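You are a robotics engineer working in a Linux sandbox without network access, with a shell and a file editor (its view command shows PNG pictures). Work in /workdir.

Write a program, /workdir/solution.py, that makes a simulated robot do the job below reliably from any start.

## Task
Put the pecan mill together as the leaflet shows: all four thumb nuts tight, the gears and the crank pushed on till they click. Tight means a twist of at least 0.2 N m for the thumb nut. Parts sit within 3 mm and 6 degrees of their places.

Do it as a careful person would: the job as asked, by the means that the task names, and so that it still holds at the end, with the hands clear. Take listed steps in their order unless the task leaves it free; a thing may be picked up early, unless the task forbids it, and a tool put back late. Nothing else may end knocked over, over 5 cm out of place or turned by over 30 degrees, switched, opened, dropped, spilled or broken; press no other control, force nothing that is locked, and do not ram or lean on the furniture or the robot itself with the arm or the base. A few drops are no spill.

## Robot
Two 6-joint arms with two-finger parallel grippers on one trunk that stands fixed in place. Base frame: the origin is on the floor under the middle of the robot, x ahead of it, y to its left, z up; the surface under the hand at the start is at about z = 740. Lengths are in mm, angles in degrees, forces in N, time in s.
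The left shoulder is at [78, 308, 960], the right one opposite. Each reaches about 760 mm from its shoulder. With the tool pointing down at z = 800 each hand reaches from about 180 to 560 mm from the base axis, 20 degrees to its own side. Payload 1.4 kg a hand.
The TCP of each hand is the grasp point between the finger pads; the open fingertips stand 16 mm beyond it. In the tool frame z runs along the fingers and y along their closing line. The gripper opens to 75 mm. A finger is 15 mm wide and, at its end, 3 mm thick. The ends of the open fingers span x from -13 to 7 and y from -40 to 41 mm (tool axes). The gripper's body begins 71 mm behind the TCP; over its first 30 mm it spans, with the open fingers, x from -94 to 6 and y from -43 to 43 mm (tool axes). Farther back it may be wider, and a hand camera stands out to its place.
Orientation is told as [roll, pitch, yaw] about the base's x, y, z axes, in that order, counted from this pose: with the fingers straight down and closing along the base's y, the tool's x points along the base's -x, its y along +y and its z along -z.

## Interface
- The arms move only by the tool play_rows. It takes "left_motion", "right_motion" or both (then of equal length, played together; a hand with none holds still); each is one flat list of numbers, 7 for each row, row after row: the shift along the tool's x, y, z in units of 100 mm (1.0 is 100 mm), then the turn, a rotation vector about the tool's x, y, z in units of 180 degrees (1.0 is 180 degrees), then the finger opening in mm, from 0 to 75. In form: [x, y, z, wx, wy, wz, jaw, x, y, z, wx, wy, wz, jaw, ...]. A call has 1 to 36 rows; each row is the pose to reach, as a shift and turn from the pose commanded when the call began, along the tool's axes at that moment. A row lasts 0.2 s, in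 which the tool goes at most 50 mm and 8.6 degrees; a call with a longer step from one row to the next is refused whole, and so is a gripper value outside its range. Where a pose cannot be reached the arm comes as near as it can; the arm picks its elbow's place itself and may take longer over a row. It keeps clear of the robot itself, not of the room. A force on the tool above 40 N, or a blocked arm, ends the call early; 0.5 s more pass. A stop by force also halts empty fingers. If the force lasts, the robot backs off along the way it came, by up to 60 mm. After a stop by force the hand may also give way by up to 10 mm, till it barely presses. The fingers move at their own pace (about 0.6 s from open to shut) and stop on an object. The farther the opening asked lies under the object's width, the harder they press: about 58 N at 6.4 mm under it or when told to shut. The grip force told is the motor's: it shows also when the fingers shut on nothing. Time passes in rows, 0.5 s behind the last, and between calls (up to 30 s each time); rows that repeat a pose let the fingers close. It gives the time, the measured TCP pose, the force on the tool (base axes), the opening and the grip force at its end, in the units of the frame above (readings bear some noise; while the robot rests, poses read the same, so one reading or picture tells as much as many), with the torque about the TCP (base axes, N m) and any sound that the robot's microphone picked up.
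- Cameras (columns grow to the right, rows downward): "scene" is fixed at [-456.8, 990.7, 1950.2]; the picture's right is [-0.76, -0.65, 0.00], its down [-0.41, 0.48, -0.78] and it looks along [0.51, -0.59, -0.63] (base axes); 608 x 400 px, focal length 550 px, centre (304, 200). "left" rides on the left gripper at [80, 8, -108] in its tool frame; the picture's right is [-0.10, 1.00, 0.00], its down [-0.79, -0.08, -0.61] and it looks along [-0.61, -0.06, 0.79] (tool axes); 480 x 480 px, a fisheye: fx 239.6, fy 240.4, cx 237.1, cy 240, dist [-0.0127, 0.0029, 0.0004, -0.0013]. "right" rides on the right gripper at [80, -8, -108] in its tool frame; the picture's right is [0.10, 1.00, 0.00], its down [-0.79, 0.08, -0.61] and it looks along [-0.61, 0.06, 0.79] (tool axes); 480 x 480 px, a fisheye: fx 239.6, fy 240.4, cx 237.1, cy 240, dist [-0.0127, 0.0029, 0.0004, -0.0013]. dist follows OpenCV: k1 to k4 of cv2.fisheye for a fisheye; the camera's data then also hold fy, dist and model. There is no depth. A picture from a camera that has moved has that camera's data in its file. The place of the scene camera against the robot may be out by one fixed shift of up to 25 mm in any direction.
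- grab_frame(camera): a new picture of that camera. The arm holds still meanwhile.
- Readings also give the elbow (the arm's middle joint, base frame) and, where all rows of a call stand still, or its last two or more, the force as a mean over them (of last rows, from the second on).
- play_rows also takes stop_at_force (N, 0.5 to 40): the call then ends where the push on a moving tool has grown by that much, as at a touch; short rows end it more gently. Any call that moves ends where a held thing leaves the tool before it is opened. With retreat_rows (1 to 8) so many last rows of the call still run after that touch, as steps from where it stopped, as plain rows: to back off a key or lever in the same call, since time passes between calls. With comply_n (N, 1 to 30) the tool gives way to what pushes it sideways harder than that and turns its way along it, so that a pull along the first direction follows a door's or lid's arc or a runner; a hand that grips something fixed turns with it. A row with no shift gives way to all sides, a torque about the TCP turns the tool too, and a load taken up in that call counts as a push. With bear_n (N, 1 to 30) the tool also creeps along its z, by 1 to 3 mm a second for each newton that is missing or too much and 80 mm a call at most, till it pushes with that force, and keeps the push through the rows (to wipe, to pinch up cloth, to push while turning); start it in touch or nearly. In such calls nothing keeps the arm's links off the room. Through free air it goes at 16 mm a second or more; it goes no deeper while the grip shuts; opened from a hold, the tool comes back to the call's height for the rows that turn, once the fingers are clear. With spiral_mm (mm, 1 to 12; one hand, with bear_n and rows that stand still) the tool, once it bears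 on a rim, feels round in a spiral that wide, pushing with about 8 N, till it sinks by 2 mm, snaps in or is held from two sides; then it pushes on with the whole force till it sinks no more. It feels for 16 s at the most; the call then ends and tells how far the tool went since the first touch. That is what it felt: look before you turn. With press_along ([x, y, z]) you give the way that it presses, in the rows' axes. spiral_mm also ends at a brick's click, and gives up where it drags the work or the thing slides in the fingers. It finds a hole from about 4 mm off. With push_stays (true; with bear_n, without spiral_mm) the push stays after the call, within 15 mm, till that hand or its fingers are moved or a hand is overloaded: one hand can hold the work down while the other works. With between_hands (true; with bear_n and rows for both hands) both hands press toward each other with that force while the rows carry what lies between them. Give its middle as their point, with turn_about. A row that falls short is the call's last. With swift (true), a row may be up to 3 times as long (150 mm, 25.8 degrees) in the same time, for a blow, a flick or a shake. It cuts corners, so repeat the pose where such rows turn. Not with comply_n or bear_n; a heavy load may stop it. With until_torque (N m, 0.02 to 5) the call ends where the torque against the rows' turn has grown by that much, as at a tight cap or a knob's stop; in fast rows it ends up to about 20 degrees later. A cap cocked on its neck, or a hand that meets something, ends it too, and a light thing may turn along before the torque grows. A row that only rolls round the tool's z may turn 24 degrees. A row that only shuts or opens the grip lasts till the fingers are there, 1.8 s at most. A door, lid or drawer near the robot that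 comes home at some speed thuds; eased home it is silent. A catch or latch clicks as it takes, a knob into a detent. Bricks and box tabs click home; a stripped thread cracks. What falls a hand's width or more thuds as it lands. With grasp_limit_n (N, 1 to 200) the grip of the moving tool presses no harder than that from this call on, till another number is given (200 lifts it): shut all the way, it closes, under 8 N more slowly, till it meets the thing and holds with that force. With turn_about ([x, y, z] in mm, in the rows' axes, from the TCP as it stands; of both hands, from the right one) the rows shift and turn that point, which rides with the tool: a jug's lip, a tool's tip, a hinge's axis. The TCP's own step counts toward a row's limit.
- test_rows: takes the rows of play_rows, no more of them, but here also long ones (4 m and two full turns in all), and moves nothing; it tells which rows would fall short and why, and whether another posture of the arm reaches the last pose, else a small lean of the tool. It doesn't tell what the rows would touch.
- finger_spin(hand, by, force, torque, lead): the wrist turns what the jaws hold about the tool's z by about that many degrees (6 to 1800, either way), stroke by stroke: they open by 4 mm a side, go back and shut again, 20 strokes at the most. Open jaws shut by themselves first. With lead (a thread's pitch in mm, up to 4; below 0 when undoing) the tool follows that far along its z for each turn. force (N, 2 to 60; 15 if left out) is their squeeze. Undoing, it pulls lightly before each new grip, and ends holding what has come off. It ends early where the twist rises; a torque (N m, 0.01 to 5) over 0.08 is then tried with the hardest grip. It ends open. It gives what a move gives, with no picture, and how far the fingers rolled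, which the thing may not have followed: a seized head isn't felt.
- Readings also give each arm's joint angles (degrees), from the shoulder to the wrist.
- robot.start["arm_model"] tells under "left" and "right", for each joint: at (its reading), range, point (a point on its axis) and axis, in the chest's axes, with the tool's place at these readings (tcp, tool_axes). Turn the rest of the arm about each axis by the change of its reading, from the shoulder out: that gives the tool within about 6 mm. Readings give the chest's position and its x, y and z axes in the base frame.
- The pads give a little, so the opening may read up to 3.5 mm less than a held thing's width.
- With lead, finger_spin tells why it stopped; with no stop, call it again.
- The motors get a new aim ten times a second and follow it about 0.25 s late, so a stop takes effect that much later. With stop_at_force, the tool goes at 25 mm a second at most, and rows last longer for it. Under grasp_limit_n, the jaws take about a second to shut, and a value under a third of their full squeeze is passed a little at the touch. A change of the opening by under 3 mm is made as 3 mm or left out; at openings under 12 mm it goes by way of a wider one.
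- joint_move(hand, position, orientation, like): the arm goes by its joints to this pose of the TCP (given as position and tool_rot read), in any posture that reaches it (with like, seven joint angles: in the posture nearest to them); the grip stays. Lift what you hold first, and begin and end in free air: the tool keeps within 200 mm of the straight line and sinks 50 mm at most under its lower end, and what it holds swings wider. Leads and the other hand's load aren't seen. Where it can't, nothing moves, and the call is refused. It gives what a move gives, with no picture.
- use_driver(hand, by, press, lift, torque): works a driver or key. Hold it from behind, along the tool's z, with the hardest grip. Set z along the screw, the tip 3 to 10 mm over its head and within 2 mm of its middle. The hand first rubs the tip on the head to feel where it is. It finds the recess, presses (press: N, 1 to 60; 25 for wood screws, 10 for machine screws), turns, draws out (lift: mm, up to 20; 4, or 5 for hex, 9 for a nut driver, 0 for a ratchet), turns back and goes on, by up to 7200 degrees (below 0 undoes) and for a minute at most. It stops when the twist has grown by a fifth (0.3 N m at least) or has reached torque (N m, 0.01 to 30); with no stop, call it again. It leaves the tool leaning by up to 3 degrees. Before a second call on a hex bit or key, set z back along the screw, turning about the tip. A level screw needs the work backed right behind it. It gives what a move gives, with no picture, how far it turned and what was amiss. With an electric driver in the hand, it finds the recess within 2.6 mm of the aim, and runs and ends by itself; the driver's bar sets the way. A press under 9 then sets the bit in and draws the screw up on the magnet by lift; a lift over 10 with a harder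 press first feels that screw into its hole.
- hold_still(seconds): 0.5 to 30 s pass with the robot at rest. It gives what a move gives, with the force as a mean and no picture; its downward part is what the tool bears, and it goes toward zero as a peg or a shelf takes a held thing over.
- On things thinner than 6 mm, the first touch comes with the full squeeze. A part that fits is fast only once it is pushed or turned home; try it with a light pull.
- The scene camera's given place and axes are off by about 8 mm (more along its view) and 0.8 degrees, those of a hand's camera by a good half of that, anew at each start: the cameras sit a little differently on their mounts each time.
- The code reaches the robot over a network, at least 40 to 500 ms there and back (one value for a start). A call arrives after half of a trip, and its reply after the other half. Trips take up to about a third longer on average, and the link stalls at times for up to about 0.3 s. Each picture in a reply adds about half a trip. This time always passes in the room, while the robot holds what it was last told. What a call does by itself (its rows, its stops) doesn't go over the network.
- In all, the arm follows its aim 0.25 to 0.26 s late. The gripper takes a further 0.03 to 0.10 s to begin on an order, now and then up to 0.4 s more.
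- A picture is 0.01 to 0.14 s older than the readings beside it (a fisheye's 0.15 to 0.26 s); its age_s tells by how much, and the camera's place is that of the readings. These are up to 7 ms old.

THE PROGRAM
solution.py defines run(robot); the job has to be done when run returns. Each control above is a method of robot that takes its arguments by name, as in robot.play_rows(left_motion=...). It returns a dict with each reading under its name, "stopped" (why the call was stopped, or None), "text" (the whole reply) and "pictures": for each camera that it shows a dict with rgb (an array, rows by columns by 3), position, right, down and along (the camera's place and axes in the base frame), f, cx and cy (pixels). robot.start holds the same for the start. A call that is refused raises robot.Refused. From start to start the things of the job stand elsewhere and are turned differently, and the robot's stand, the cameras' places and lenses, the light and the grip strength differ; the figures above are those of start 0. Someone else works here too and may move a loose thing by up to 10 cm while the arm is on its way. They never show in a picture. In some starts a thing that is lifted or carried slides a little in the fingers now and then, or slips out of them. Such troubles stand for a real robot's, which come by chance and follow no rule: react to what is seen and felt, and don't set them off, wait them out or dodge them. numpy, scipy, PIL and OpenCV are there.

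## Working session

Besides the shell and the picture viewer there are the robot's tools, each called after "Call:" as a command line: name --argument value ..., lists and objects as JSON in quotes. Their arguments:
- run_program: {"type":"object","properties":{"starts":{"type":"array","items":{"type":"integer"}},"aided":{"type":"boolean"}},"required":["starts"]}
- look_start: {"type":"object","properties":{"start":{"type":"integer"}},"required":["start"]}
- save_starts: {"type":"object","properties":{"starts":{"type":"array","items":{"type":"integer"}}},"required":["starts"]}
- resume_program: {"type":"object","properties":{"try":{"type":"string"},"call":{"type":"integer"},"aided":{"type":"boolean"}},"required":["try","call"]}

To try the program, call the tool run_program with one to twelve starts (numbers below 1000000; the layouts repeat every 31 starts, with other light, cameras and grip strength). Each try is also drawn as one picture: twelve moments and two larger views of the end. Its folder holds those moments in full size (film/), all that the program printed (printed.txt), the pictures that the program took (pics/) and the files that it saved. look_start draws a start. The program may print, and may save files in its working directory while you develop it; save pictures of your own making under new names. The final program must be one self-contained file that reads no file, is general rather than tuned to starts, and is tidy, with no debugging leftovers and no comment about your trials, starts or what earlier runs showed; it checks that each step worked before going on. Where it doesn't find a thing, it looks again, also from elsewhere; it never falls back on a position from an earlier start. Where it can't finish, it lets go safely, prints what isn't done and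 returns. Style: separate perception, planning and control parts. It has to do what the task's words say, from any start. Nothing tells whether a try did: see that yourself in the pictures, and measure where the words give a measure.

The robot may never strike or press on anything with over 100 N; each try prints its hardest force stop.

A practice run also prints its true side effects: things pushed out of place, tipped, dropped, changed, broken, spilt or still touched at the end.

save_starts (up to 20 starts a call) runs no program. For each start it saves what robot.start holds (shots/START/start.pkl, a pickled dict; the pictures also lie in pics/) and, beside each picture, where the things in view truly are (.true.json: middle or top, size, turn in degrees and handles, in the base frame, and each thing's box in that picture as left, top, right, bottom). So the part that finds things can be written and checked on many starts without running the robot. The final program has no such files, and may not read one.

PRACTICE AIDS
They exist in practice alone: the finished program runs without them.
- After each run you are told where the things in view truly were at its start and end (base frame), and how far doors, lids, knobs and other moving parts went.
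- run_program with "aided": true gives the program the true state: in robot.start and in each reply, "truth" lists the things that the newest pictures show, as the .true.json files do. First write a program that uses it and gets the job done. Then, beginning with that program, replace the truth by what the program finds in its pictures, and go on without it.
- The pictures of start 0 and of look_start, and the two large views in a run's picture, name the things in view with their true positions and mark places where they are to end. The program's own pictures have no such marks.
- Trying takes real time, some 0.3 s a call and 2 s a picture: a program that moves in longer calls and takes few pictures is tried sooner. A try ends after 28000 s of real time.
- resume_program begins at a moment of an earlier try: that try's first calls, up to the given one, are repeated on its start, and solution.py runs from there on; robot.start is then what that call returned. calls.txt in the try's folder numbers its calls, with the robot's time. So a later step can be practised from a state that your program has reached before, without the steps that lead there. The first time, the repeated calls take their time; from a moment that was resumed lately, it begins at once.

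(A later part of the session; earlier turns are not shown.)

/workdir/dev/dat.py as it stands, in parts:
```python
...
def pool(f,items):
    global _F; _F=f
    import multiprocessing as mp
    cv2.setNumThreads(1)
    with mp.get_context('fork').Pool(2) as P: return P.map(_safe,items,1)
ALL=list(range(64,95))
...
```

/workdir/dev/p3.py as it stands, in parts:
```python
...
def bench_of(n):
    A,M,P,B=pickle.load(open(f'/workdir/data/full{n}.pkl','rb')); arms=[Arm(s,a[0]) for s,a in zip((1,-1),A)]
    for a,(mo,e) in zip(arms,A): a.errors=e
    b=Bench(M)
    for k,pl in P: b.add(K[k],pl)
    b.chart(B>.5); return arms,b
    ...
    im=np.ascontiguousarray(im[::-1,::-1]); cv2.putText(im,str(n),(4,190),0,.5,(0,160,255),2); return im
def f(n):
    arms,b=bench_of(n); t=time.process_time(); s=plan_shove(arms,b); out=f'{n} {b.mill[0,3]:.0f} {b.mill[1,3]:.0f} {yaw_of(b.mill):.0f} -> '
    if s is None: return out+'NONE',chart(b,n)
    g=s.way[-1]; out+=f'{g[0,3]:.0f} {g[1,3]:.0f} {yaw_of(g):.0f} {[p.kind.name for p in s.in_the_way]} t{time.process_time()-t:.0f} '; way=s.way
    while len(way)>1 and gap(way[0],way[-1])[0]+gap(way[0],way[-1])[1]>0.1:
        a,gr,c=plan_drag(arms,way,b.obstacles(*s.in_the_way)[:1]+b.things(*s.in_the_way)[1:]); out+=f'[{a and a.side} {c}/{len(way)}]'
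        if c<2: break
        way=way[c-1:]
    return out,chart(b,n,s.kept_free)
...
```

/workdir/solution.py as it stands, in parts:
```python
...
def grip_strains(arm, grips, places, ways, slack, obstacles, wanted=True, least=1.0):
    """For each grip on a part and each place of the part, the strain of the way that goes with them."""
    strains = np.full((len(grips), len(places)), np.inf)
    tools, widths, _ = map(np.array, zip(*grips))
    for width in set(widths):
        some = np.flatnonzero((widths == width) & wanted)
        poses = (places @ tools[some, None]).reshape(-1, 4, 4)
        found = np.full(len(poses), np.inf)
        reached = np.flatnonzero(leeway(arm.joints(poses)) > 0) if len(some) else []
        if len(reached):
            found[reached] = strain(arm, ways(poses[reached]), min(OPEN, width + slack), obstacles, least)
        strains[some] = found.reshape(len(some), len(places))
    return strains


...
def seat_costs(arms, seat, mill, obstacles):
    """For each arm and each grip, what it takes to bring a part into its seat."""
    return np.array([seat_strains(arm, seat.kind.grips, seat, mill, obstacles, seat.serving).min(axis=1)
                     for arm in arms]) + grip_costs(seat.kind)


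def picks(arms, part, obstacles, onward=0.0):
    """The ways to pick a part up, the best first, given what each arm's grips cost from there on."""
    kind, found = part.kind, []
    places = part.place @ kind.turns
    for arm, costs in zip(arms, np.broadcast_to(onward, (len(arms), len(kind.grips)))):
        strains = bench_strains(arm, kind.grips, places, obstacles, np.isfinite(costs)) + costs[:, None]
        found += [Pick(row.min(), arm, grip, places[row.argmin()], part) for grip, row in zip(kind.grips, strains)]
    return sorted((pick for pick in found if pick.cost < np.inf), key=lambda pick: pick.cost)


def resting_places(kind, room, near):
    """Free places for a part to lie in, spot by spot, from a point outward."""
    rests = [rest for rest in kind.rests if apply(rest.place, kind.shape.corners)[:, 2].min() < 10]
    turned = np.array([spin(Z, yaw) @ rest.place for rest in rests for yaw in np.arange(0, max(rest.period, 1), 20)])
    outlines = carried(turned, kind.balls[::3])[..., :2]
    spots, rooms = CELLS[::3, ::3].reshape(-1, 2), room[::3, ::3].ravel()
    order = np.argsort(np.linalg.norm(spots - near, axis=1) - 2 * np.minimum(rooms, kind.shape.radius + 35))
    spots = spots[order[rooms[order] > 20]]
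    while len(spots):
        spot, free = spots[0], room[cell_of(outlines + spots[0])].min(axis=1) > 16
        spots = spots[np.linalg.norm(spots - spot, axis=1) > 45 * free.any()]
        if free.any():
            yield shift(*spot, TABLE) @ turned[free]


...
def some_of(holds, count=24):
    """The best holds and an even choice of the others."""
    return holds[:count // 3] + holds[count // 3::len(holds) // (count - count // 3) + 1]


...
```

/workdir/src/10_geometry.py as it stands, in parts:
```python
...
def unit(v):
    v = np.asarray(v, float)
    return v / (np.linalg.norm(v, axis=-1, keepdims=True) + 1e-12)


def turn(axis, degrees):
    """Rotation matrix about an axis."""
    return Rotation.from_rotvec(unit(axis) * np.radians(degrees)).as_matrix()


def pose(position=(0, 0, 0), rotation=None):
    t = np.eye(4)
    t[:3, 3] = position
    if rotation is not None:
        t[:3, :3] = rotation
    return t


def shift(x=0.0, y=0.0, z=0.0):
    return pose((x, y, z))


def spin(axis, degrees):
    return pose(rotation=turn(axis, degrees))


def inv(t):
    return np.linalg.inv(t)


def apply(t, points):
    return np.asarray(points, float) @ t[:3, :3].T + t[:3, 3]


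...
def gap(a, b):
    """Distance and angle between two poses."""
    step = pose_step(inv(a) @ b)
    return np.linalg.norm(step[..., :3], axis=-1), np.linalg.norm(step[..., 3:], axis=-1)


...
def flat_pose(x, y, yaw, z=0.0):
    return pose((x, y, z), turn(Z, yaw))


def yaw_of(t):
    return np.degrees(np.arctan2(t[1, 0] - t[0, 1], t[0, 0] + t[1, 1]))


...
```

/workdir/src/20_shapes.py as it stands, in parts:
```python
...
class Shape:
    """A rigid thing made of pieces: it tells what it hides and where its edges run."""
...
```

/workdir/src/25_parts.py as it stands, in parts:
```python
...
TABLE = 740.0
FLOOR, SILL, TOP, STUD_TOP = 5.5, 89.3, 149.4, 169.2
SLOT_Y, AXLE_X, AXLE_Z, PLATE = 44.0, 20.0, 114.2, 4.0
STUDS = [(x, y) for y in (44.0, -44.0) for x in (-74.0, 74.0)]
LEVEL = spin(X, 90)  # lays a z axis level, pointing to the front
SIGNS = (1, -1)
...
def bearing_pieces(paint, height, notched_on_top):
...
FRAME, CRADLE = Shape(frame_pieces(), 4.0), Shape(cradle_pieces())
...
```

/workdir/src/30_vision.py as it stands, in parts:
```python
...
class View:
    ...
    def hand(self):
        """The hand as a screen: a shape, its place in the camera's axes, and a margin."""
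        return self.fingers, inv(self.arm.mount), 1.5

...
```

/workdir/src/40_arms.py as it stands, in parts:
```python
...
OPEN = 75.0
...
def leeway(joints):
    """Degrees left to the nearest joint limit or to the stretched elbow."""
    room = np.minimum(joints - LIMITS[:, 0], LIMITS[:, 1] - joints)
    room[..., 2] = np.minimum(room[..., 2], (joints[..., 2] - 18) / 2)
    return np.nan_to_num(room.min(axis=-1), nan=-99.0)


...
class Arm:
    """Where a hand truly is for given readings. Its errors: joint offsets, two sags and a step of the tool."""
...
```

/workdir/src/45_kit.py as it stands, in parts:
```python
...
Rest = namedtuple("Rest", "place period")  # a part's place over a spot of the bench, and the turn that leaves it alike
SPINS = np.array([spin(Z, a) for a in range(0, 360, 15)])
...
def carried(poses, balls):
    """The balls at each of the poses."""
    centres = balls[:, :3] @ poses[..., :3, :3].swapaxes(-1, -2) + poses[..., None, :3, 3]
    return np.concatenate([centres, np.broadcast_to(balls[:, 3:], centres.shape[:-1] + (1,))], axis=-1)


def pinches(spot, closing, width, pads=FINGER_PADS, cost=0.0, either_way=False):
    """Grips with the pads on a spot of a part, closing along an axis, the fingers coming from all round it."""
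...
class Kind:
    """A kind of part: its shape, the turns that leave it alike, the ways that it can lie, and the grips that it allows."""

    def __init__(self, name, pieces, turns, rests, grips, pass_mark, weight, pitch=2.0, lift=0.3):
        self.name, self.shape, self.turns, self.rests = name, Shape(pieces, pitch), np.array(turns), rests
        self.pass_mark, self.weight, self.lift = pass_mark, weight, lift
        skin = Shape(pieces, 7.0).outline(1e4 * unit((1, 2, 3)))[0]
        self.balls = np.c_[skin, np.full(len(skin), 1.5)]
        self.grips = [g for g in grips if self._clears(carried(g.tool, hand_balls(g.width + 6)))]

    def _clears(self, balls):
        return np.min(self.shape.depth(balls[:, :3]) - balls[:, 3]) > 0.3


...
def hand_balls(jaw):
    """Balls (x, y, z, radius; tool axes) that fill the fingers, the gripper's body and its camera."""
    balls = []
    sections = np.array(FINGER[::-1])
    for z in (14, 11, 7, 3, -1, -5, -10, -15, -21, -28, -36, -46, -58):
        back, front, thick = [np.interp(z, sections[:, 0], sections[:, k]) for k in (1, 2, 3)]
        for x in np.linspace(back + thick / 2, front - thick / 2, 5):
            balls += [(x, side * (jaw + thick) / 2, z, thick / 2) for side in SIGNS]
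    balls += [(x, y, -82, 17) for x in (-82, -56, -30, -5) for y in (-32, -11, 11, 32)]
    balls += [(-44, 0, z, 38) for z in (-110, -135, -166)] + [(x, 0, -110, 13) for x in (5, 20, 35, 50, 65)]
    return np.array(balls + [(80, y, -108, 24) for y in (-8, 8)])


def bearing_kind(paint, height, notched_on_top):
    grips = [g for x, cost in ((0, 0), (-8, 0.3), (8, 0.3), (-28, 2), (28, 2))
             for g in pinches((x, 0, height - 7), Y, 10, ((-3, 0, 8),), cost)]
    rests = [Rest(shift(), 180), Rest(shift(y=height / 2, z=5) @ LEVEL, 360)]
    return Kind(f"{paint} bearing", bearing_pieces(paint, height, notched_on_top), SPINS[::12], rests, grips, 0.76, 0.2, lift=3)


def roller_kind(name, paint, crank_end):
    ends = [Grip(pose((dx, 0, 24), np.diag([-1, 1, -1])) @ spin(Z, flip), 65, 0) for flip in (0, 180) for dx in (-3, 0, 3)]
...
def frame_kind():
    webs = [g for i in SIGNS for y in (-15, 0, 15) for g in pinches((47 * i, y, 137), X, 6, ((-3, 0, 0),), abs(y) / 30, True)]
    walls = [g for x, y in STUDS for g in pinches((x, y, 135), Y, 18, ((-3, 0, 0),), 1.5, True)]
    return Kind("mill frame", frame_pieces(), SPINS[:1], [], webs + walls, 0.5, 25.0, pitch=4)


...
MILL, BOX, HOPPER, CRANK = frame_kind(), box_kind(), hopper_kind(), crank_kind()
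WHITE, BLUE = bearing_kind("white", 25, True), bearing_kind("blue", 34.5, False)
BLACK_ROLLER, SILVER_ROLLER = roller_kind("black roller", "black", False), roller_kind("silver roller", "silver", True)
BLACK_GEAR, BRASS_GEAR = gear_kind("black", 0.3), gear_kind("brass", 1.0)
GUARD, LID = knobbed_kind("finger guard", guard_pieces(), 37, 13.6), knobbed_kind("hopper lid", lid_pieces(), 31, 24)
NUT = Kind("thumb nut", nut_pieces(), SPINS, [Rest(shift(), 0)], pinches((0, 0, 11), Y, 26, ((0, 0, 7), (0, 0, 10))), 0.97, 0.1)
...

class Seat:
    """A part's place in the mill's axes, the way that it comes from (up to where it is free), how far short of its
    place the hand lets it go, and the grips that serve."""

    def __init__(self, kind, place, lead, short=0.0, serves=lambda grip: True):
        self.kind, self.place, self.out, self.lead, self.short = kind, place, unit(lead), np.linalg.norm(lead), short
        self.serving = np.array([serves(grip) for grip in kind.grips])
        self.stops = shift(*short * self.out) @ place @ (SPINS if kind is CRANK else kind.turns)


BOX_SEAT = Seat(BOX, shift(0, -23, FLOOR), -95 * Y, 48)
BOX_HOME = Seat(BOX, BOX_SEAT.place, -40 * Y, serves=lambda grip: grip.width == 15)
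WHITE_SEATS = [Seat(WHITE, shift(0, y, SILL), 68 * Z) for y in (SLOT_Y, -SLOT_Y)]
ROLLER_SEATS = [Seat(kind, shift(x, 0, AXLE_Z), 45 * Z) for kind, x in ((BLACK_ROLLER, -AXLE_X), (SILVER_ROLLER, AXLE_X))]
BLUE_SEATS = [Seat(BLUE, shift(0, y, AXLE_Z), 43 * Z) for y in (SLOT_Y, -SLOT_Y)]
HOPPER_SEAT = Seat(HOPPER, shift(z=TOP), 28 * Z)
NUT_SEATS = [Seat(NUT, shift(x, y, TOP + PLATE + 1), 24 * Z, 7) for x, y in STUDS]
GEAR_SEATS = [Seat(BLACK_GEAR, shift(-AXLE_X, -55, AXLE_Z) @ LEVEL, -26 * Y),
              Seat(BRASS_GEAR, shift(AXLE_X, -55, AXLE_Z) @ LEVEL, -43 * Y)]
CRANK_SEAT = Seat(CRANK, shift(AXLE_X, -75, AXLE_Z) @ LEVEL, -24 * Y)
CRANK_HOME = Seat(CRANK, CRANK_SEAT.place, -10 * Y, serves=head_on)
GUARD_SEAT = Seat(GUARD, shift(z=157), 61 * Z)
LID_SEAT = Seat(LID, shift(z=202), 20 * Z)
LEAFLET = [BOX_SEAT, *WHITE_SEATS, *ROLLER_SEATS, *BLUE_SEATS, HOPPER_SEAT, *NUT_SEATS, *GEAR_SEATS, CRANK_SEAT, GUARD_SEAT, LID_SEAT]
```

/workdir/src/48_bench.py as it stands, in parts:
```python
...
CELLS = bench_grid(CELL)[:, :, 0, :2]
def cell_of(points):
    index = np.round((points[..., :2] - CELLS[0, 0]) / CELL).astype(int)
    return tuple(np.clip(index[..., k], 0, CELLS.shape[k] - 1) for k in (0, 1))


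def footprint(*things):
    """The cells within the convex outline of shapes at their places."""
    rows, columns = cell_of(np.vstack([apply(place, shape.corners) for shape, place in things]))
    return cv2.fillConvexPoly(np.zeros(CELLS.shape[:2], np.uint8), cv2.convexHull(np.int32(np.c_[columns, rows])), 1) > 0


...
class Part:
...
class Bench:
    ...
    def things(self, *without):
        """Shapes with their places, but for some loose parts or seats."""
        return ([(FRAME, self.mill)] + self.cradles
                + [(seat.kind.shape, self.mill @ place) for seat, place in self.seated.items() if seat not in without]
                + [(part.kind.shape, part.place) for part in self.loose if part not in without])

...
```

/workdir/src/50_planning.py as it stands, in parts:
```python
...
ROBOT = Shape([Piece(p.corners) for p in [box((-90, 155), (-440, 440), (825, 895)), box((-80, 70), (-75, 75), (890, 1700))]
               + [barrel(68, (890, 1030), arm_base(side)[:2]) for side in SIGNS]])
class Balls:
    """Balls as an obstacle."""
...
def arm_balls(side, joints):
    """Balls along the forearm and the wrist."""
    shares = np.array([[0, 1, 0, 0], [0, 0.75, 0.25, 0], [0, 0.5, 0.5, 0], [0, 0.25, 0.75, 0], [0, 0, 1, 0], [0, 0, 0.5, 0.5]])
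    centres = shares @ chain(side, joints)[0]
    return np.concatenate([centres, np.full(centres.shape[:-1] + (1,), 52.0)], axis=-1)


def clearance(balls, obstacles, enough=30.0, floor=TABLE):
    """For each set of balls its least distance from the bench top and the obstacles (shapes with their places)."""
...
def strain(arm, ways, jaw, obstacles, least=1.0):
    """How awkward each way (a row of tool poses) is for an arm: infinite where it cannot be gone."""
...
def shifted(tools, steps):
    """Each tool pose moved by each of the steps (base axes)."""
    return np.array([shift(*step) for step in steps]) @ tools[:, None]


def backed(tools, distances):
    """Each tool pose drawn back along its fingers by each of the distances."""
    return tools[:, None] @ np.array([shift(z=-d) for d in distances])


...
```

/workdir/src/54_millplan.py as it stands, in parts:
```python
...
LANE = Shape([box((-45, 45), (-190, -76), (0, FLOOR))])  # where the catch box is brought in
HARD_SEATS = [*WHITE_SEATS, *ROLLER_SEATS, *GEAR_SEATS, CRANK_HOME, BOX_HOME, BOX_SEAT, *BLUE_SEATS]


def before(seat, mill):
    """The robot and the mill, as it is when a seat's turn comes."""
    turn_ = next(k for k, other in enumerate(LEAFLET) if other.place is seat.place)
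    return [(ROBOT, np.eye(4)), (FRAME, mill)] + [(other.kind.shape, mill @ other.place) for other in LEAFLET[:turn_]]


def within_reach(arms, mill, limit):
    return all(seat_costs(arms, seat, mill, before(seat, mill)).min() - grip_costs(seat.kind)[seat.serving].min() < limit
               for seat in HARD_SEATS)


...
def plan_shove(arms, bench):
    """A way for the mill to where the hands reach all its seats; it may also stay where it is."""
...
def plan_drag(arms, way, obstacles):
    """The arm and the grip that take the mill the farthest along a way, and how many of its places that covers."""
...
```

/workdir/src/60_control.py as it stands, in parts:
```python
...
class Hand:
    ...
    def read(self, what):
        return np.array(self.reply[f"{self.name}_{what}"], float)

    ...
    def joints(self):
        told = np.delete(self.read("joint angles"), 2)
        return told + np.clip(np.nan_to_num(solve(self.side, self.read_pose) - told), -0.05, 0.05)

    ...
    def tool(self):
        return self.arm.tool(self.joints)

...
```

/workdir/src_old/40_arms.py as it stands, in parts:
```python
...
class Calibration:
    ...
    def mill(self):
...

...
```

```bash
cd /workdir; cp -r src /tmp/src_before; python3 - <<'E'
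import re
p='src/45_kit.py'; s=open(p).read()
s=s.replace('''    def __init__(self, name, pieces, turns, rests, grips, pass_mark, weight, pitch=2.0, lift=0.3):
        self.name, self.shape, self.turns, self.rests = name, Shape(pieces, pitch), np.array(turns), rests
        self.pass_mark, self.weight, self.lift = pass_mark, weight, lift
''','''    def __init__(self, name, pieces, turns, rests, grips, pass_mark, weight, pitch=2.0, lift=0.3, skews=()):
        self.name, self.shape, self.turns, self.rests = name, Shape(pieces, pitch), np.array(turns), rests
        self.pass_mark, self.weight, self.lift, self.skews = pass_mark, weight, lift, skews
''')
s=s.replace('''g.width + 6)))]

''','''g.width + 6)))]
        lying = carried(rests[0].place @ np.array([g.tool for g in self.grips]), hand_balls(40))
        self.handy = (lying[..., 2] - lying[..., 3]).min(axis=1) > 1.5  # the grips that the bench top leaves room for

''')
s=s.replace("[(80, y, -108, 24) for y in (-8, 8)]","[(80, y, -108, 22) for y in (-8, 8)]")
s=s.replace('''((-3, 0, 8),), cost)]
    rests = [Rest(shift(), 180), Rest(shift(y=height / 2, z=5) @ LEVEL, 360)]
    return Kind(f"{paint} bearing", bearing_pieces(paint, height, notched_on_top), SPINS[::12], rests, grips, 0.76, 0.2, lift=3)
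''','''((-3, 0, 8),), cost)]
    grips += [g for x in (-32, 32) for g in pinches((x, 0, height / 2), Z, height, ((0, 0, 12),), 2, True)]
    rests = [Rest(shift(), 180), Rest(shift(y=height / 2, z=5) @ LEVEL, 360)]
    return Kind(f"{paint} bearing", bearing_pieces(paint, height, notched_on_top), SPINS[::12], rests, grips, 0.76, 0.2,
                lift=3, skews=(15, 30, 45))
''')
s=s.replace('''    webs = [g for i in SIGNS for y in (-15, 0, 15) for g in pinches((47 * i, y, 137), X, 6, ((-3, 0, 0),), abs(y) / 30, True)]
''','''    webs = [g for i in SIGNS for y in (-15, 0, 15) for z in (122, 137)
            for g in pinches((47 * i, y, z), X, 6, ((-3, 0, 0),), (abs(y) + z - 122) / 30, True)]
''')
s=s.replace("SPINS[:1], [], webs + walls","SPINS[:1], [Rest(shift(), 360)], webs + walls")
s=s[:s.index('\nclass Seat')]+'''class Seat:
    """A part's place in the mill's axes, the way that it comes from (up to where it is free), how far short of its
    place it stops before it is screwed or pressed home, and the grips that serve."""

    def __init__(self, kind, place, lead, short=0.0, serves=lambda grip: True):
        self.kind, self.place, self.out, self.lead = kind, place, unit(lead), np.linalg.norm(lead) - short
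        self.serving = np.array([serves(grip) for grip in kind.grips])
        self.stops = shift(*short * self.out) @ place @ (SPINS if kind is CRANK else kind.turns)


BOX_START = Seat(BOX, shift(0, -71, FLOOR + 3), -47 * Y)
BOX_SEAT = Seat(BOX, shift(0, -23, FLOOR), -48 * Y, serves=lambda grip: grip.width == 15)
WHITE_SEATS = [Seat(WHITE, shift(0, y, SILL), 68 * Z) for y in (SLOT_Y, -SLOT_Y)]
ROLLER_SEATS = [Seat(kind, shift(x, 0, AXLE_Z), 45 * Z) for kind, x in ((BLACK_ROLLER, -AXLE_X), (SILVER_ROLLER, AXLE_X))]
BLUE_SEATS = [Seat(BLUE, shift(0, y, AXLE_Z), 43 * Z) for y in (SLOT_Y, -SLOT_Y)]
HOPPER_SEAT = Seat(HOPPER, shift(z=TOP), 28 * Z)
NUT_SEATS = [Seat(NUT, shift(x, y, TOP + PLATE + 1), 24 * Z, 7) for x, y in STUDS]
PRESS_SEATS = [Seat(BLACK_GEAR, shift(-AXLE_X, -55, AXLE_Z) @ LEVEL, -26 * Y, 3),
               Seat(BRASS_GEAR, shift(AXLE_X, -55, AXLE_Z) @ LEVEL, -43 * Y, 3),
               Seat(CRANK, shift(AXLE_X, -75, AXLE_Z) @ LEVEL, -24 * Y, 3, head_on)]
GUARD_SEAT = Seat(GUARD, shift(z=157), 61 * Z)
LID_SEAT = Seat(LID, shift(z=202), 20 * Z)
LEAFLET = [BOX_SEAT, *WHITE_SEATS, *ROLLER_SEATS, *BLUE_SEATS, HOPPER_SEAT, *NUT_SEATS, *PRESS_SEATS, GUARD_SEAT, LID_SEAT]
'''
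open(p,'w').write(s)
E
cat > src/52_transfer.py <<'E'
# ---------------------------------------------------------------- planning: taking parts to their seats

Pick = namedtuple("Pick", "cost arm grip part place jaw")  # place: the part's, turned as the grip wants it
Put = namedtuple("Put", "cost hold place taker")  # taker: the other hand's pick, or None if the part is laid down
NO_PUT = Put(np.inf, None, None, None)
PICK_SLACK, SEAT_SLACK = 14, 5  # by how much the fingers open beyond a part's width


def grip_strains(arm, grips, places, ways, slack, obstacles, wanted=True, least=1.0):
    """For each grip on a part and each place of the part, the strain of the way that goes with them."""
    strains = np.full((len(grips), len(places)), np.inf)
    tools, widths, _ = map(np.array, zip(*grips))
    for width in set(widths):
        some = np.flatnonzero((widths == width) & wanted)
        poses = (places @ tools[some, None]).reshape(-1, 4, 4)
        found = np.full(len(poses), np.inf)
        reached = np.flatnonzero(leeway(arm.joints(poses)) > 0) if len(some) else []
        if len(reached):
            found[reached] = strain(arm, ways(poses[reached]), min(OPEN, width + slack), obstacles, least)
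        strains[some] = found.reshape(len(some), len(places))
    return strains


def bench_strains(arm, grips, places, obstacles, wanted=True, least=1.0, slack=PICK_SLACK):
    def ways(tools):
        return np.concatenate([backed(tools, (0, 15, 35, 55)), shifted(tools, [40 * Z])], axis=1)

    return grip_strains(arm, grips, places, ways, slack, obstacles, wanted, least)


def seat_strains(arm, grips, seat, mill, obstacles, wanted=True, least=1.0):
    lead = mill[:3, :3] @ seat.out * (seat.lead + 12)

    def ways(tools):
        return np.concatenate([shifted(tools, [lead * share for share in (0, 0.12, 0.25, 0.5, 1)]), backed(tools, (20, 50))], axis=1)

    return grip_strains(arm, grips, mill @ seat.stops, ways, SEAT_SLACK, obstacles, wanted, least)


def grip_costs(kind):
    return np.array([grip.cost for grip in kind.grips])


def seat_costs(arms, seat, mill, obstacles):
    """For each arm and each grip, what it takes to bring a part into its seat."""
    return np.array([seat_strains(arm, seat.kind.grips, seat, mill, obstacles, seat.serving).min(axis=1)
                     for arm in arms]) + grip_costs(seat.kind)


def picks(arms, part, obstacles, onward=None):
    """The ways to pick a part up, the best first, given what each arm's grips cost from there on.

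    Where none is square to it, a slim part may be pinched askew: the fingers then turn it.
    """
    kind, found = part.kind, []
    onward = np.broadcast_to(grip_costs(kind) if onward is None else onward, (len(arms), len(kind.grips)))
    middle = pose(apply(part.place, kind.shape.centre))
    central = np.array([abs(grip.tool[0, 3]) < 18 and grip.cost < 1 for grip in kind.grips])
    for skew_ in [0] + [side * angle for angle in kind.skews for side in SIGNS]:
        places = middle @ spin(Z, skew_) @ inv(middle) @ part.place @ kind.turns
        slack, around = PICK_SLACK + 0.6 * abs(skew_), obstacles + [(kind.shape, part.place)] * (skew_ != 0)
        for arm, costs in zip(arms, onward):
            wanted = np.isfinite(costs) & (central | (skew_ == 0))
            strains = bench_strains(arm, kind.grips, places, around, wanted, slack=slack) + costs[:, None] + abs(skew_) / 10
            found += [Pick(row.min(), arm, grip, part, places[row.argmin()], min(OPEN, grip.width + slack))
                      for grip, row in zip(kind.grips, strains) if row.min() < np.inf]
        if found and not skew_:
            break
    return sorted(found, key=lambda pick: pick.cost)


def some_of(holds, count=24):
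    """The best holds and an even choice of the others."""
    return holds[:count // 3] + holds[count // 3::len(holds) // (count - count // 3) + 1]


def resting_places(kind, room, near):
    """Free places for a part to lie in, spot by spot, from a point outward."""
    rests = [rest for rest in kind.rests if apply(rest.place, kind.shape.corners)[:, 2].min() < 10]
    turned = np.array([spin(Z, yaw) @ rest.place for rest in rests for yaw in np.arange(0, max(rest.period, 1), 20)])
    outlines = carried(turned, kind.balls[::3])[..., :2]
    spots, rooms = CELLS[::3, ::3].reshape(-1, 2), room[::3, ::3].ravel()
    order = np.argsort(np.linalg.norm(spots - near, axis=1) - 2 * np.minimum(rooms, kind.shape.radius + 35))
    spots = spots[order[rooms[order] > 20]]
    while len(spots):
        spot, free = spots[0], room[cell_of(outlines + spots[0])].min(axis=1) > 16
        spots = spots[np.linalg.norm(spots - spot, axis=1) > 45 * free.any()]
        if free.any():
            yield shift(*spot, TABLE) @ turned[free]


def plan_rest(arms, kind, holds, onward, room, near, obstacles, detour=np.inf, least=1.0):
    """The best of some holds and a place to lay the part down in, from where it can be taken on.

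    If it cannot, that costs a detour.
    """
    best = NO_PUT
    for count, places in enumerate(resting_places(kind, room, near)):
        alike = (places[:, None] @ kind.turns).reshape(-1, 4, 4)
        there = np.full((len(holds), len(alike)), np.inf)
        for arm in arms:
            own = [k for k, hold in enumerate(holds) if hold.arm is arm]
            if own:
                there[own] = bench_strains(arm, [holds[k].grip for k in own], alike, obstacles, least=least)
        there += np.array([hold.cost for hold in holds])[:, None]
        reached = np.isfinite(there).any(axis=0).reshape(len(places), -1).any(axis=1).repeat(len(kind.turns))
        if reached.any():
            on = np.min([(bench_strains(arm, kind.grips, alike[reached], obstacles, np.isfinite(costs)) + costs[:, None]).min(axis=0)
                         for arm, costs in zip(arms, onward)], axis=0).reshape(-1, len(kind.turns)).min(axis=1)
            costs = there[:, reached] + np.minimum(on, detour).repeat(len(kind.turns))
            k, place = np.unravel_index(costs.argmin(), costs.shape)
            if costs[k, place] < best.cost:
                best = Put(costs[k, place], holds[k], alike[reached][place], None)
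        if best.cost < 4 + count or count > 24:
            break
    return best


def offering_poses(arm):
    """Poses of a hand that holds a part out to the other one, above the mill."""
    tools = np.array([pose((x, y * arm.side, 1070), turn(Z, -yaw * arm.side) @ turn(Y, pitch) @ turn(Z, roll))
                      for x in (360, 440) for y in (-40, 40) for yaw in (0, 30, 60, 90)
                      for pitch in (70, 95, 120, 145) for roll in range(0, 360, 20)])
    return tools[leeway(arm.joints(tools)) > 8]


def plan_meeting(arms, kind, hold, onward, obstacles):
    """A place in the air where the other hand can take a held part with a grip that takes it on."""
    giver, taker = arms if hold.arm is arms[0] else arms[::-1]
    costs = onward[arms.index(taker)]
    ways = [(costs[k], kind.grips[k], turn_) for k in some_of([k for k in np.argsort(costs) if costs[k] < np.inf])
            for turn_ in kind.turns[::len(kind.turns) // 12 or 1]]
    giving = np.vstack(carried(backed(hold.grip.tool[None], (0, 25, 50))[0], hand_balls(min(OPEN, hold.grip.width + 8))))
    offers, options = offering_poses(giver), []
    for cost, grip, turn_ in ways:
        jaw = min(OPEN, grip.width + PICK_SLACK)
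        room = clearance(carried(backed((turn_ @ grip.tool)[None], (0, 25, 55))[0], hand_balls(jaw)), [(Balls(giving), np.eye(4))],
                         floor=-np.inf).min()
        if room > 5:
            places = offers @ inv(hold.grip.tool) @ turn_
            free = leeway(taker.joints(backed(places @ grip.tool, (0, 55)))).min(axis=1)
            options += [(cost + 12 / room + 20 / free[k], offers[k], grip, places[k], jaw) for k in np.argsort(-free)[:4] if free[k] > 6]
    for cost, offer, grip, place, jaw in sorted(options, key=lambda option: option[0])[:40]:
        body = Balls(np.vstack([carried(offer, hand_balls(OPEN))[-30:], arm_balls(giver.side, giver.joints(offer))]))
        strains = (strain(giver, backed(offer[None], (0, 50)), OPEN, obstacles, 10)
                   + strain(taker, backed((place @ grip.tool)[None], (0, 25, 55)), jaw, obstacles + [(body, np.eye(4))], 10))
        if strains[0] < np.inf:
            place_ = offer @ inv(hold.grip.tool)
            return Put(hold.cost + cost + strains[0], hold, place_, Pick(cost, taker, grip, Part(kind, place_), place, jaw))
    return NO_PUT


def plan_regrasp(arms, bench, kind, holds, onward, obstacles, part=None, least=1.0):
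    """How to come from one of some holds to a grip that takes a part on: by way of the bench, or from hand to hand."""
    near = (holds[0].place[:2, 3] + (380, 0)) / 2
    lane = kind is not BOX and BOX_SEAT not in bench.seated and footprint((LANE, bench.mill))
    room, best = bench.room([part], lane), NO_PUT
    if kind not in (BLACK_ROLLER, SILVER_ROLLER):
        best = plan_rest(arms, kind, holds, onward, room, near, obstacles, least=least)
    for hold in some_of(holds, 9):
        if best.cost > 9:
            best = min(best, plan_meeting(arms, kind, hold, onward, obstacles), key=lambda put: put.cost)
    return best if best.hold else plan_rest(arms, kind, holds, onward, room, near, obstacles, 50, least)


def plan_fetch(arms, bench, seat):
    """The pick that starts a part on its way to a seat, straight if that can be; None if there is none."""
    parts = [part for part in bench.loose if part.kind is seat.kind]
    onward = seat_costs(arms, seat, bench.mill, bench.obstacles(*parts))
    for clutter in (bench.clutter, []) if onward.min() < np.inf else ():
        straight = [pick for part in parts for pick in picks(arms, part, bench.obstacles(part) + clutter, onward)[:1]]
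        if straight:
            return min(straight, key=lambda pick: pick.cost)
        for part in parts:
            holds = some_of(picks(arms, part, bench.obstacles(part) + clutter))
            put = plan_regrasp(arms, bench, seat.kind, holds, onward, bench.obstacles(part) + clutter, part) if holds else NO_PUT
            if put.hold:
                return put.hold
    return None


def find_blocker(arms, bench, seat):
    """A loose part without which the next one could be picked up and seated."""
    parts = [part for part in bench.loose if part.kind is seat.kind]
    spots = [part.place for part in parts] + [bench.mill @ shift(*seat.out * seat.lead) @ seat.place]
    for other in sorted(bench.loose, key=lambda other: min(gap(other.place, spot)[0] for spot in spots))[:len(parts) + 5]:
        if (seat_costs(arms, seat, bench.mill, bench.obstacles(other, *parts)).min() < np.inf
                and any(picks(arms, part, bench.obstacles(other, part)) for part in parts if part is not other)):
            return other
    return None


Sweep = namedtuple("Sweep", "rating arm tools")
SWEEP_STEP, SWEEP_JAW = 5, 34


def plan_sweep(arms, seat, mill, obstacles):
    """The hand and its poses, in the mill's axes, for the best clockwise stroke on a nut that has come down."""
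    best = Sweep(-np.inf, None, None)
    turns = np.array([spin(Z, -angle) for angle in range(0, 450, SWEEP_STEP)])
    for grip in [g for g in pinches((0, 0, 11), Y, 26, ((0, 0, 8.5),)) if g.tool[2, 2] < -0.7]:
        tools = seat.place @ turns @ grip.tool
        for arm in arms:
            ways = np.concatenate([backed(mill @ tools, (0, 50)), shifted(mill @ tools, [8 * Z])], axis=1)
            able, run = np.isfinite(strain(arm, ways, SWEEP_JAW, obstacles, 2.0)), 0
            smooth = abs(np.diff(arm.joints(mill @ tools), axis=0, prepend=0)).max(axis=1) < 4 * SWEEP_STEP
            for k in range(len(tools)):
                run = (run * smooth[k] + 1) * able[k]
                length = min(run - 2, 17)
                rating = np.log(max(length - 1, 1)) - 0.9 * np.arccos(-grip.tool[2, 2]) + 0.001 * run
                if length > 4 and rating > best.rating:
                    first = k + 1 - (run + length) // 2
                    best = Sweep(rating, arm, tools[first:first + length])
    return best
E
python3 - <<'E'
p='/workdir/src/54_millplan.py'; s=open(p).read()
s=s.replace("HARD_SEATS = [*WHITE_SEATS, *ROLLER_SEATS, *GEAR_SEATS, CRANK_HOME, BOX_HOME, BOX_SEAT, *BLUE_SEATS]","HARD_SEATS = [*WHITE_SEATS, *ROLLER_SEATS, *PRESS_SEATS, BOX_SEAT, BOX_START, *BLUE_SEATS, *NUT_SEATS]")
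s=s.replace('''def before(seat, mill):
    """The robot and the mill, as it is when a seat's turn comes."""
    turn_ = next(k for k, other in enumerate(LEAFLET) if other.place is seat.place)
    return [(ROBOT, np.eye(4)), (FRAME, mill)] + [(other.kind.shape, mill @ other.place) for other in LEAFLET[:turn_]]
''','''def first_seat(kind):
    return BOX_START if kind is BOX else next(seat for seat in LEAFLET if seat.kind is kind)


def before(seat, mill):
    """The robot and the mill, as it is when a seat's turn comes."""
    earlier = LEAFLET[:LEAFLET.index(seat)] if seat in LEAFLET else []
    return [(ROBOT, np.eye(4)), (FRAME, mill)] + [(other.kind.shape, mill @ other.place) for other in earlier]
''')
s=s.replace('''    return all(seat_costs(arms, seat, mill, before(seat, mill)).min() - grip_costs(seat.kind)[seat.serving].min() < limit
               for seat in HARD_SEATS)
''','''    return all(seat_costs(arms, seat, mill, before(seat, mill))[:, seat.kind.handy | (seat.kind is CRANK)].min()
               - grip_costs(seat.kind)[seat.serving].min() < limit for seat in HARD_SEATS)


def stranded(arms, bench, mill):
    """The loose parts that the mill, standing at a place, will keep the hands from when their turn comes."""
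    return [part for part in bench.loose if gap(part.place, mill)[0] < 300
            and not picks(arms, part, before(first_seat(part.kind), mill) + bench.cradles)]


def plan_aside(arms, bench, kind, holds, mill, kept_free, part=None, least=1.0):
    """Where to lay a part that must not stay where it is, with the mill to stand at a place."""
    seat = first_seat(kind)
    onward, room = seat_costs(arms, seat, mill, before(seat, mill)), bench.room([part], kept_free)
    for clutter in (bench.clutter, []) if holds else ():
        obstacles = bench.obstacles(part) + before(seat, mill)[1:] + clutter
        put = plan_rest(arms, kind, holds, onward, room, (holds[0].place[:2, 3] + (380, 0)) / 2, obstacles, 6, least)
        if put.hold:
            return put
    return NO_PUT
''')
open(p,'w').write(s)
E
cat > dev/p4.py <<'E'
exec(open('/workdir/dev/p3.py').read().split('def f(n)')[0])
def g(n):
    arms,b=bench_of(n); t=time.process_time(); s=plan_shove(arms,b); out=f'{n}'
    if s is None: return out+' NONE'
    goal=s.way[-1]; out+=f' ({goal[0,3]:.0f} {goal[1,3]:.0f} {yaw_of(goal):.0f})'
    def aside(p,keep,tag):
        holds=some_of(picks(arms,p,b.obstacles(p)+b.clutter) or picks(arms,p,b.obstacles(p))); put=plan_aside(arms,b,p.kind,holds,goal,keep,p)
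        if put.hold: p.place=put.place
        return f' {tag}({p.kind.name} {len(holds)} {put.cost:.1f})'
    for p in s.in_the_way: out+=aside(p,s.kept_free,'aside')
    for p in stranded(arms,b,goal): out+=aside(p,s.kept_free,'strand')
    way=s.way
    while len(way)>1 and gap(way[0],way[-1])[0]+gap(way[0],way[-1])[1]>0.1:
        a,gr,c=plan_drag(arms,way,b.obstacles()[:1]+b.things()[1:]); out+=f' [{gr and gr.width} {c}/{len(way)}]'
        if c<2: break
        way=way[c-1:]
    b.mill=goal
    for p in stranded(arms,b,goal): out+=aside(p,footprint((LANE,goal)),'strand2')
    for home in LEAFLET:
        seat=BOX_START if home is BOX_SEAT else home; pick=None
        if not any(p.kind is seat.kind for p in b.loose): continue
        for k in range(3):
            pick=plan_fetch(arms,b,seat)
            if pick is None:
                o=find_blocker(arms,b,seat)
                if not o: out+=f' FAIL({seat.kind.name})'; break
                out+=aside(o,footprint((LANE,goal)),'blocker'); continue
            hold=pick; done=False
            for j in range(2):
                obs=b.obstacles(pick.part); c=seat_strains(hold.arm,[hold.grip],seat,goal,obs,seat.serving[[g_ is hold.grip for g_ in seat.kind.grips].index(True)])
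                if c.min()<np.inf: done=True; out+=f' hard({seat.kind.name} {pick.cost:.1f})'*int(pick.cost>5); break
                put=plan_regrasp(arms,b,seat.kind,[hold._replace(cost=0)],seat_costs(arms,seat,goal,obs),obs+b.clutter,pick.part)
                if not put.hold: put=plan_regrasp(arms,b,seat.kind,[hold._replace(cost=0)],seat_costs(arms,seat,goal,obs),obs,pick.part)
                out+=f' {"meet" if put.taker else "re"}({seat.kind.name} {put.cost:.1f})'
                if not put.taker: break
                hold=put.taker
            if done or not put.hold: break
            pick.part.place=put.place
        else: out+=f' FAIL2({seat.kind.name})'
        b.loose.remove(pick.part if pick else next(p for p in b.loose if p.kind is seat.kind))
        if seat is BOX_START:
            p=Part(BOX,goal@shift(z=-3)@seat.place); out+=' NOKNOB'*(not picks(arms,p,b.obstacles(),seat_costs(arms,home,goal,b.obstacles())))
        if seat in NUT_SEATS:
            w=plan_sweep(arms,seat,goal,b.obstacles()); out+=' NOSWEEP' if w.arm is None else f' s{5*len(w.tools)-5}/{np.degrees(np.arccos(-w.tools[0][2,2])):.0f}'
        if seat in PRESS_SEATS and pick and done:
            T=goal@seat.stops[c.argmin()]@hold.grip.tool; B=Balls(np.vstack([carried(T,hand_balls(20)),arm_balls(hold.arm.side,hold.arm.joints(T))]))
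            q=picks([a for a in arms if a is not hold.arm],Part(HOPPER,goal@HOPPER_SEAT.place),b.obstacles(HOPPER_SEAT)+[(B,np.eye(4))]); out+=f' b{q[0].cost:.1f}' if q else ' NOBRACE'
        b.seated[home]=home.place
    return out.replace(' bearing','').replace('thumb ','').replace('catch ','')+f' t{time.process_time()-t:.0f}'
print('\n'.join(pool(g,[int(a) for a in sys.argv[1:]] or ALL)))
E
time python3 dev/p4.py
```

```text
64 (420 75 -45) strand(crank 0 inf) [6 5/5] strand2(crank 0 inf) re(white 2.7) FAIL(white) s80/30 s20/40 s80/30 s40/40 b0.4 b0.4 FAIL(crank) t16
65 (440 50 -45) aside(crank 6 9.1) aside(nut 19 4.7) [6 7/7] hard(white 7.1) re(black roller 3.1) re(silver roller 3.3) re(blue 3.1) s80/30 NOSWEEP s80/30 s35/40 b0.5 b0.4 re(crank 3.5) b0.4 t21
66 (460 -50 -180) aside(white 20 4.3) aside(hopper 13 1.8) [6 7/7] meet(black roller 2.7) meet(silver roller 3.7) NOSWEEP s80/30 NOSWEEP s80/30 b0.4 re(brass gear 3.4) b0.4 meet(crank 2.9) b0.4 t24
67 (440 100 -165) [6 9/9] re(box 2.1) re(white 3.4) NOSWEEP s80/30 s20/10 s80/30 b0.5 b0.5 meet(crank 2.9) b0.5 t23
68 (480 25 -180) aside(white 21 4.3) [18 11/11] re(white 3.0) meet(black roller 2.8) re(silver roller 4.8) NOSWEEP s80/30 re(nut 4.9) NOSWEEP s80/30 b0.5 re(brass gear 3.1) b0.5 meet(crank 2.9) b0.5 t17
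69 (480 100 -180) [6 4/4] meet(black roller 3.5) re(silver roller 3.6) NOSWEEP s80/30 NOSWEEP s80/30 re(black gear 2.8) b0.6 b0.6 meet(crank 3.4) b0.6 hard(finger guard 5.2) t18
70 (500 150 -150) aside(brass gear 12 4.3) aside(black gear 14 4.3) [6 16/16] re(white 2.7) meet(black roller 3.6) re(silver roller 3.9) re(hopper 1.8) NOSWEEP s75/30 NOSWEEP s80/30 b0.7 b0.7 re(crank 3.5) b0.7 re(finger guard 1.9) t18
71 (500 200 15) aside(box 18 7.4) aside(white 18 3.8) strand(black roller 2 inf) strand(silver roller 2 5.1) strand(nut 4 5.3) [6 11/11] strand2(black roller 0 inf) re(box 3.8) hard(white 6.1) FAIL(black roller) re(hopper 1.3) s80/30 NOSWEEP s80/30 re(nut 5.1) NOSWEEP b0.4 b0.4 re(crank 3.2) b0.4 re(finger guard 2.1) t28
72 (512 190 12) aside(hopper 16 1.8) re(box 2.6) NOKNOB re(black roller 3.4) re(silver roller 2.6) s80/30 NOSWEEP s80/30 NOSWEEP b0.4 b0.4 meet(crank 3.4) b0.4 re(finger guard 1.6) re(hopper lid 1.4) t23
73 (460 -50 -120) aside(white 21 4.4) aside(white 21 4.2) [6 9/9] meet(black roller 2.9) meet(silver roller 3.7) s30/40 s80/30 s50/40 s80/30 b1.0 b0.5 meet(crank 2.9) b0.5 t19
74 (480 125 -165) aside(blue 19 3.1) [6 5/5] re(white 2.9) re(white 2.8) meet(black roller 3.3) re(silver roller 3.5) NOSWEEP s75/30 NOSWEEP s80/30 b0.6 b0.6 b0.6 t25
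75 (480 100 -90) aside(black gear 14 3.8) strand(nut 0 inf) [6 3/3] strand2(nut 2 6.8) meet(black roller 3.5) re(silver roller 3.0) s65/40 s60/40 s60/0 b0.5 b0.5 meet(crank 2.9) b0.6 t14
76 (440 -50 -30) [6 7/7] re(box 2.5) hard(white 7.4) re(white 3.5) meet(black roller 4.6) s80/30 NOSWEEP s60/0 NOSWEEP b0.5 b0.5 re(crank 51.0) re(crank 51.0) re(crank 51.0) FAIL2(crank) t20
77 (460 100 -45) aside(box 19 2.9) aside(blue 20 4.4) aside(finger guard 22 2.3) [6 12/12] re(white 4.0) re(black roller 3.2) re(silver roller 2.7) s80/30 NOSWEEP s80/30 s30/40 b0.5 b0.4 re(crank 3.4) b0.4 t16
78 (500 100 165) aside(box 17 7.4) [6 10/10] meet(box 4.0) re(black roller 51.3) meet(black roller 3.4) re(silver roller 51.3) meet(silver roller 4.4) NOSWEEP s80/30 re(nut 5.0) NOSWEEP s80/30 b0.6 b0.6 re(crank 3.0) b0.6 t24
79 (480 175 -90) strand(blue 2 6.6) [6 5/5] re(box 2.5) s55/40 s40/40 s65/0 s55/10 b0.8 b1.1 meet(crank 3.0) b0.8 t14
80 (440 125 -45) [6 6/6] hard(white 6.5) s80/30 NOSWEEP s80/30 s35/40 b0.4 b0.4 meet(crank 3.7) NOBRACE t18
81 (500 100 165) aside(nut 16 5.9) [6 14/14] re(box 3.8) hard(white 9.1) re(black roller 2.8) re(silver roller 3.8) FAIL(blue) NOSWEEP s80/30 NOSWEEP s80/30 re(black gear 3.2) b0.6 re(brass gear 2.8) b0.6 meet(crank 3.8) b0.6 t25
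82 (460 50 -60) strand(nut 4 5.9) [6 4/4] re(box 3.5) re(black roller 3.6) re(silver roller 2.6) s80/30 s30/40 s80/30 s50/40 b0.4 b0.4 re(crank 3.5) b0.4 t19
83 (380 125 0) [6 4/4] s80/30 re(nut 3.5) s60/10 s80/30 s45/10 b0.4 b0.4 re(crank 51.0) re(crank 51.0) meet(crank 3.5) b0.4 t28
84 (520 175 15) [6 4/4] blocker(white 14 5.5) blocker(crank 10 8.6) blocker(hopper 2 4.9) FAIL2(box) blocker(silver roller 2 inf) blocker(silver roller 2 inf) blocker(silver roller 2 inf) FAIL2(black roller) blocker(blue 0 inf) blocker(blue 0 inf) blocker(blue 0 inf) FAIL2(silver roller) FAIL(blue) s80/30 re(nut 4.7) NOSWEEP FAIL(nut) s80/30 b0.4 b0.4 meet(crank 3.1) b0.4 re(hopper lid 1.4) t38
85 (440 0 -135) [6 6/6] re(white 4.8) meet(black roller 2.7) meet(silver roller 3.7) s20/40 s80/30 s35/40 s80/30 b0.4 re(brass gear 3.7) b0.4 re(crank 4.8) b0.4 t18
86 (460 75 0) aside(crank 10 9.8) aside(nut 16 4.9) [6 7/7] re(box 2.9) re(black roller 2.9) meet(silver roller 3.7) s80/30 NOSWEEP s80/30 NOSWEEP b0.4 b0.4 re(crank 2.7) b0.4 t36
87 (440 25 -60) [6 3/3] re(black roller 3.7) re(silver roller 2.8) s80/30 s40/40 s80/30 s55/40 re(black gear 3.1) b0.5 b0.5 meet(crank 3.7) b0.7 t18
88 (440 50 -180) aside(crank 12 8.6) aside(brass gear 13 4.1) [18 13/13] meet(black roller 3.1) re(silver roller 3.1) FAIL(blue) NOSWEEP s80/30 re(nut 4.0) NOSWEEP s80/30 b0.5 b0.5 meet(crank 3.4) b0.5 t23
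89 (460 75 -135) [6 7/7] re(white 3.9) re(white 3.1) hard(blue 7.1) NOSWEEP s80/30 s30/10 s80/30 b0.5 b0.5 meet(crank 3.0) b0.5 t20
90 (480 -100 -90) aside(hopper 19 1.6) [6 7/7] re(box 2.3) re(white 3.7) re(white 2.8) re(blue 2.4) s60/40 s60/40 s80/40 s55/0 b0.6 b0.6 re(crank 3.0) b0.6 t20
91 (460 75 -75) [6 5/5] meet(black roller 3.6) re(silver roller 2.6) s80/40 s50/40 s80/30 s75/40 b0.4 b0.4 meet(crank 3.3) b0.6 t20
92 (480 100 -90) aside(white 22 4.8) [6 6/6] meet(black roller 3.3) re(silver roller 3.0) s65/40 s60/40 s50/0 s80/40 b0.5 b0.5 meet(crank 3.1) b0.6 t20
93 (480 -75 -135) strand(blue 0 inf) strand(nut 0 inf) [6 10/10] strand2(blue 0 inf) strand2(nut 0 inf) hard(white 5.1) re(white 2.8) meet(black roller 3.5) meet(silver roller 4.5) re(blue 2.1) FAIL(blue) NOSWEEP s80/30 s30/40 FAIL(nut) s80/30 b0.9 b0.6 meet(crank 3.2) b0.4 t26
94 (500 150 15) aside(box 19 4.4) aside(white 19 3.9) strand(blue 0 inf) strand(silver roller 2 9.7) [6 17/17] strand2(blue 0 inf) re(black roller 51.3) meet(black roller 4.5) meet(silver roller 6.6) FAIL(blue) s80/30 NOSWEEP s75/30 re(nut 4.8) NOSWEEP b0.4 b0.4 re(crank 50.9) re(crank 50.9) re(crank 3.3) FAIL2(crank) t24
real	5m45.182s
user	11m14.218s
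sys	0m2.231s
```

```bash
cd /workdir; cat > /tmp/r.py <<'E'
exec(open('/workdir/dev/p3.py').read().split('def f(n)')[0])
arms,b=bench_of(66); mill=flat_pose(460,-50,-180,740); seat=NUT_SEATS[0]; print(apply(mill,seat.place[:3,3]))
obs=before(seat,mill); turns=np.array([spin(Z,-a) for a in range(0,360,5)])
for arm in arms[1:]:
  for grip in [g for g in pinches((0,0,11),Y,26,((0,0,8.5),)) if g.tool[2,2]<-.6]:
    T=mill@seat.place@turns@grip.tool; lw=leeway(arm.joints(T)); lw2=leeway(arm.joints(backed(T,(50,))[:,0]))
    c=clearance(carried(T,hand_balls(34)),obs)
    print(arm.side,f'{np.degrees(np.arcsin(grip.tool[0,2])):4.0f}',''.join(('#' if cc>2 and l2>3.5 else 'b' if cc>2 else 'r') if l>3.5 else '.' if cc>2 else ' ' for l,l2,cc in zip(lw,lw2,c)))
E
python3 /tmp/r.py
```

```text
[534.  -94.  894.4]
-1   50 .................brrrrrrrrrrrrrrrrrrrrrrrrrrrrr           ..............
-1   40 ................ rrrrrrrrrrrrrrrrrrrrrrrrrrrrrr          ...............
-1   30 ............      rrrrrrrrrrrrrrrrrrrrrrrrrrrr                ..........
-1   20 .....                rrrrrrrrrrrrr#####brrr                         ....
-1   10    ..                        ...............                            
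-1    0                          .......................                        
-1  -10       rrr             .............................   r                 
-1  -20       rrrrr          ................................bbr                
-1  -30       rrrrr            .............................bb##...             
-1  -40       rrrrr             ............................b###...             
-1  -50       rrrrr                .........................b###......          
```

```bash
cd /workdir; sed -i 's/ways = np.concatenate(\[backed(mill @ tools, (0, 50)), shifted(mill @ tools, \[8 \* Z\])\], axis=1)/ways = shifted(mill @ tools, [0 * Z, 8 * Z])/' src/52_transfer.py; cat > /tmp/r.py <<'E'
exec(open('/workdir/dev/p3.py').read().split('def f(n)')[0])
arms=[Arm(s,np.eye(4)) for s in SIGNS]
def f(yaw):
    out=f'{yaw:4d} '
    for y in (0,75,150):
        for x in (360,400,440,480,520):
            mill=flat_pose(x,y,yaw,740); m=99
            for seat in sorted(NUT_SEATS,key=lambda s:-apply(mill,s.place[:3,3])[0])[:3]:
                w=plan_sweep(arms,seat,mill,before(seat,mill)); m=min(m,0 if w.arm is None else 5*len(w.tools)-5)
                if not m: break
            out+=f'{m:3d}'
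        out+=' |'
    return out
print('\n'.join(pool(f,range(-180,0,15))))
E
time python3 /tmp/r.py
```

```text
-180  60 40  0  0  0 | 60  0  0  0  0 | 80 60  0  0  0 |
-165  55  0  0  0  0 | 60  0  0  0  0 | 75 60  0  0  0 |
-150  55 20  0  0  0 | 60 30  0  0  0 | 75 60  0  0  0 |
-135  50 40 25  0  0 | 75 45 30  0  0 | 70 60 30  0  0 |
-120  40 55 45 30  0 | 75 55 45 35  0 | 80 75 45 30 20 |
-105  55 70 55 45 35 | 55 65 65 55 35 | 75 75 45 50 40 |
 -90  60 60 80 75 60 | 60 50 50 65 50 | 80 55 60 50  0 |
 -75  55 70 55 45 35 | 60 60 60 40 20 | 65 60 45 20  0 |
 -60  40 55 45 30  0 | 60 50 35  0  0 | 70 60  0  0  0 |
 -45  50 40 25  0  0 | 60 35  0  0  0 | 80 60  0  0  0 |
 -30  55 20  0  0  0 | 60 60  0  0  0 | 80 60 45  0  0 |
 -15  55  0  0  0  0 | 60  0  0  0  0 | 80 60 50  0  0 |
real	0m55.029s
user	1m48.105s
sys	0m0.223s
```

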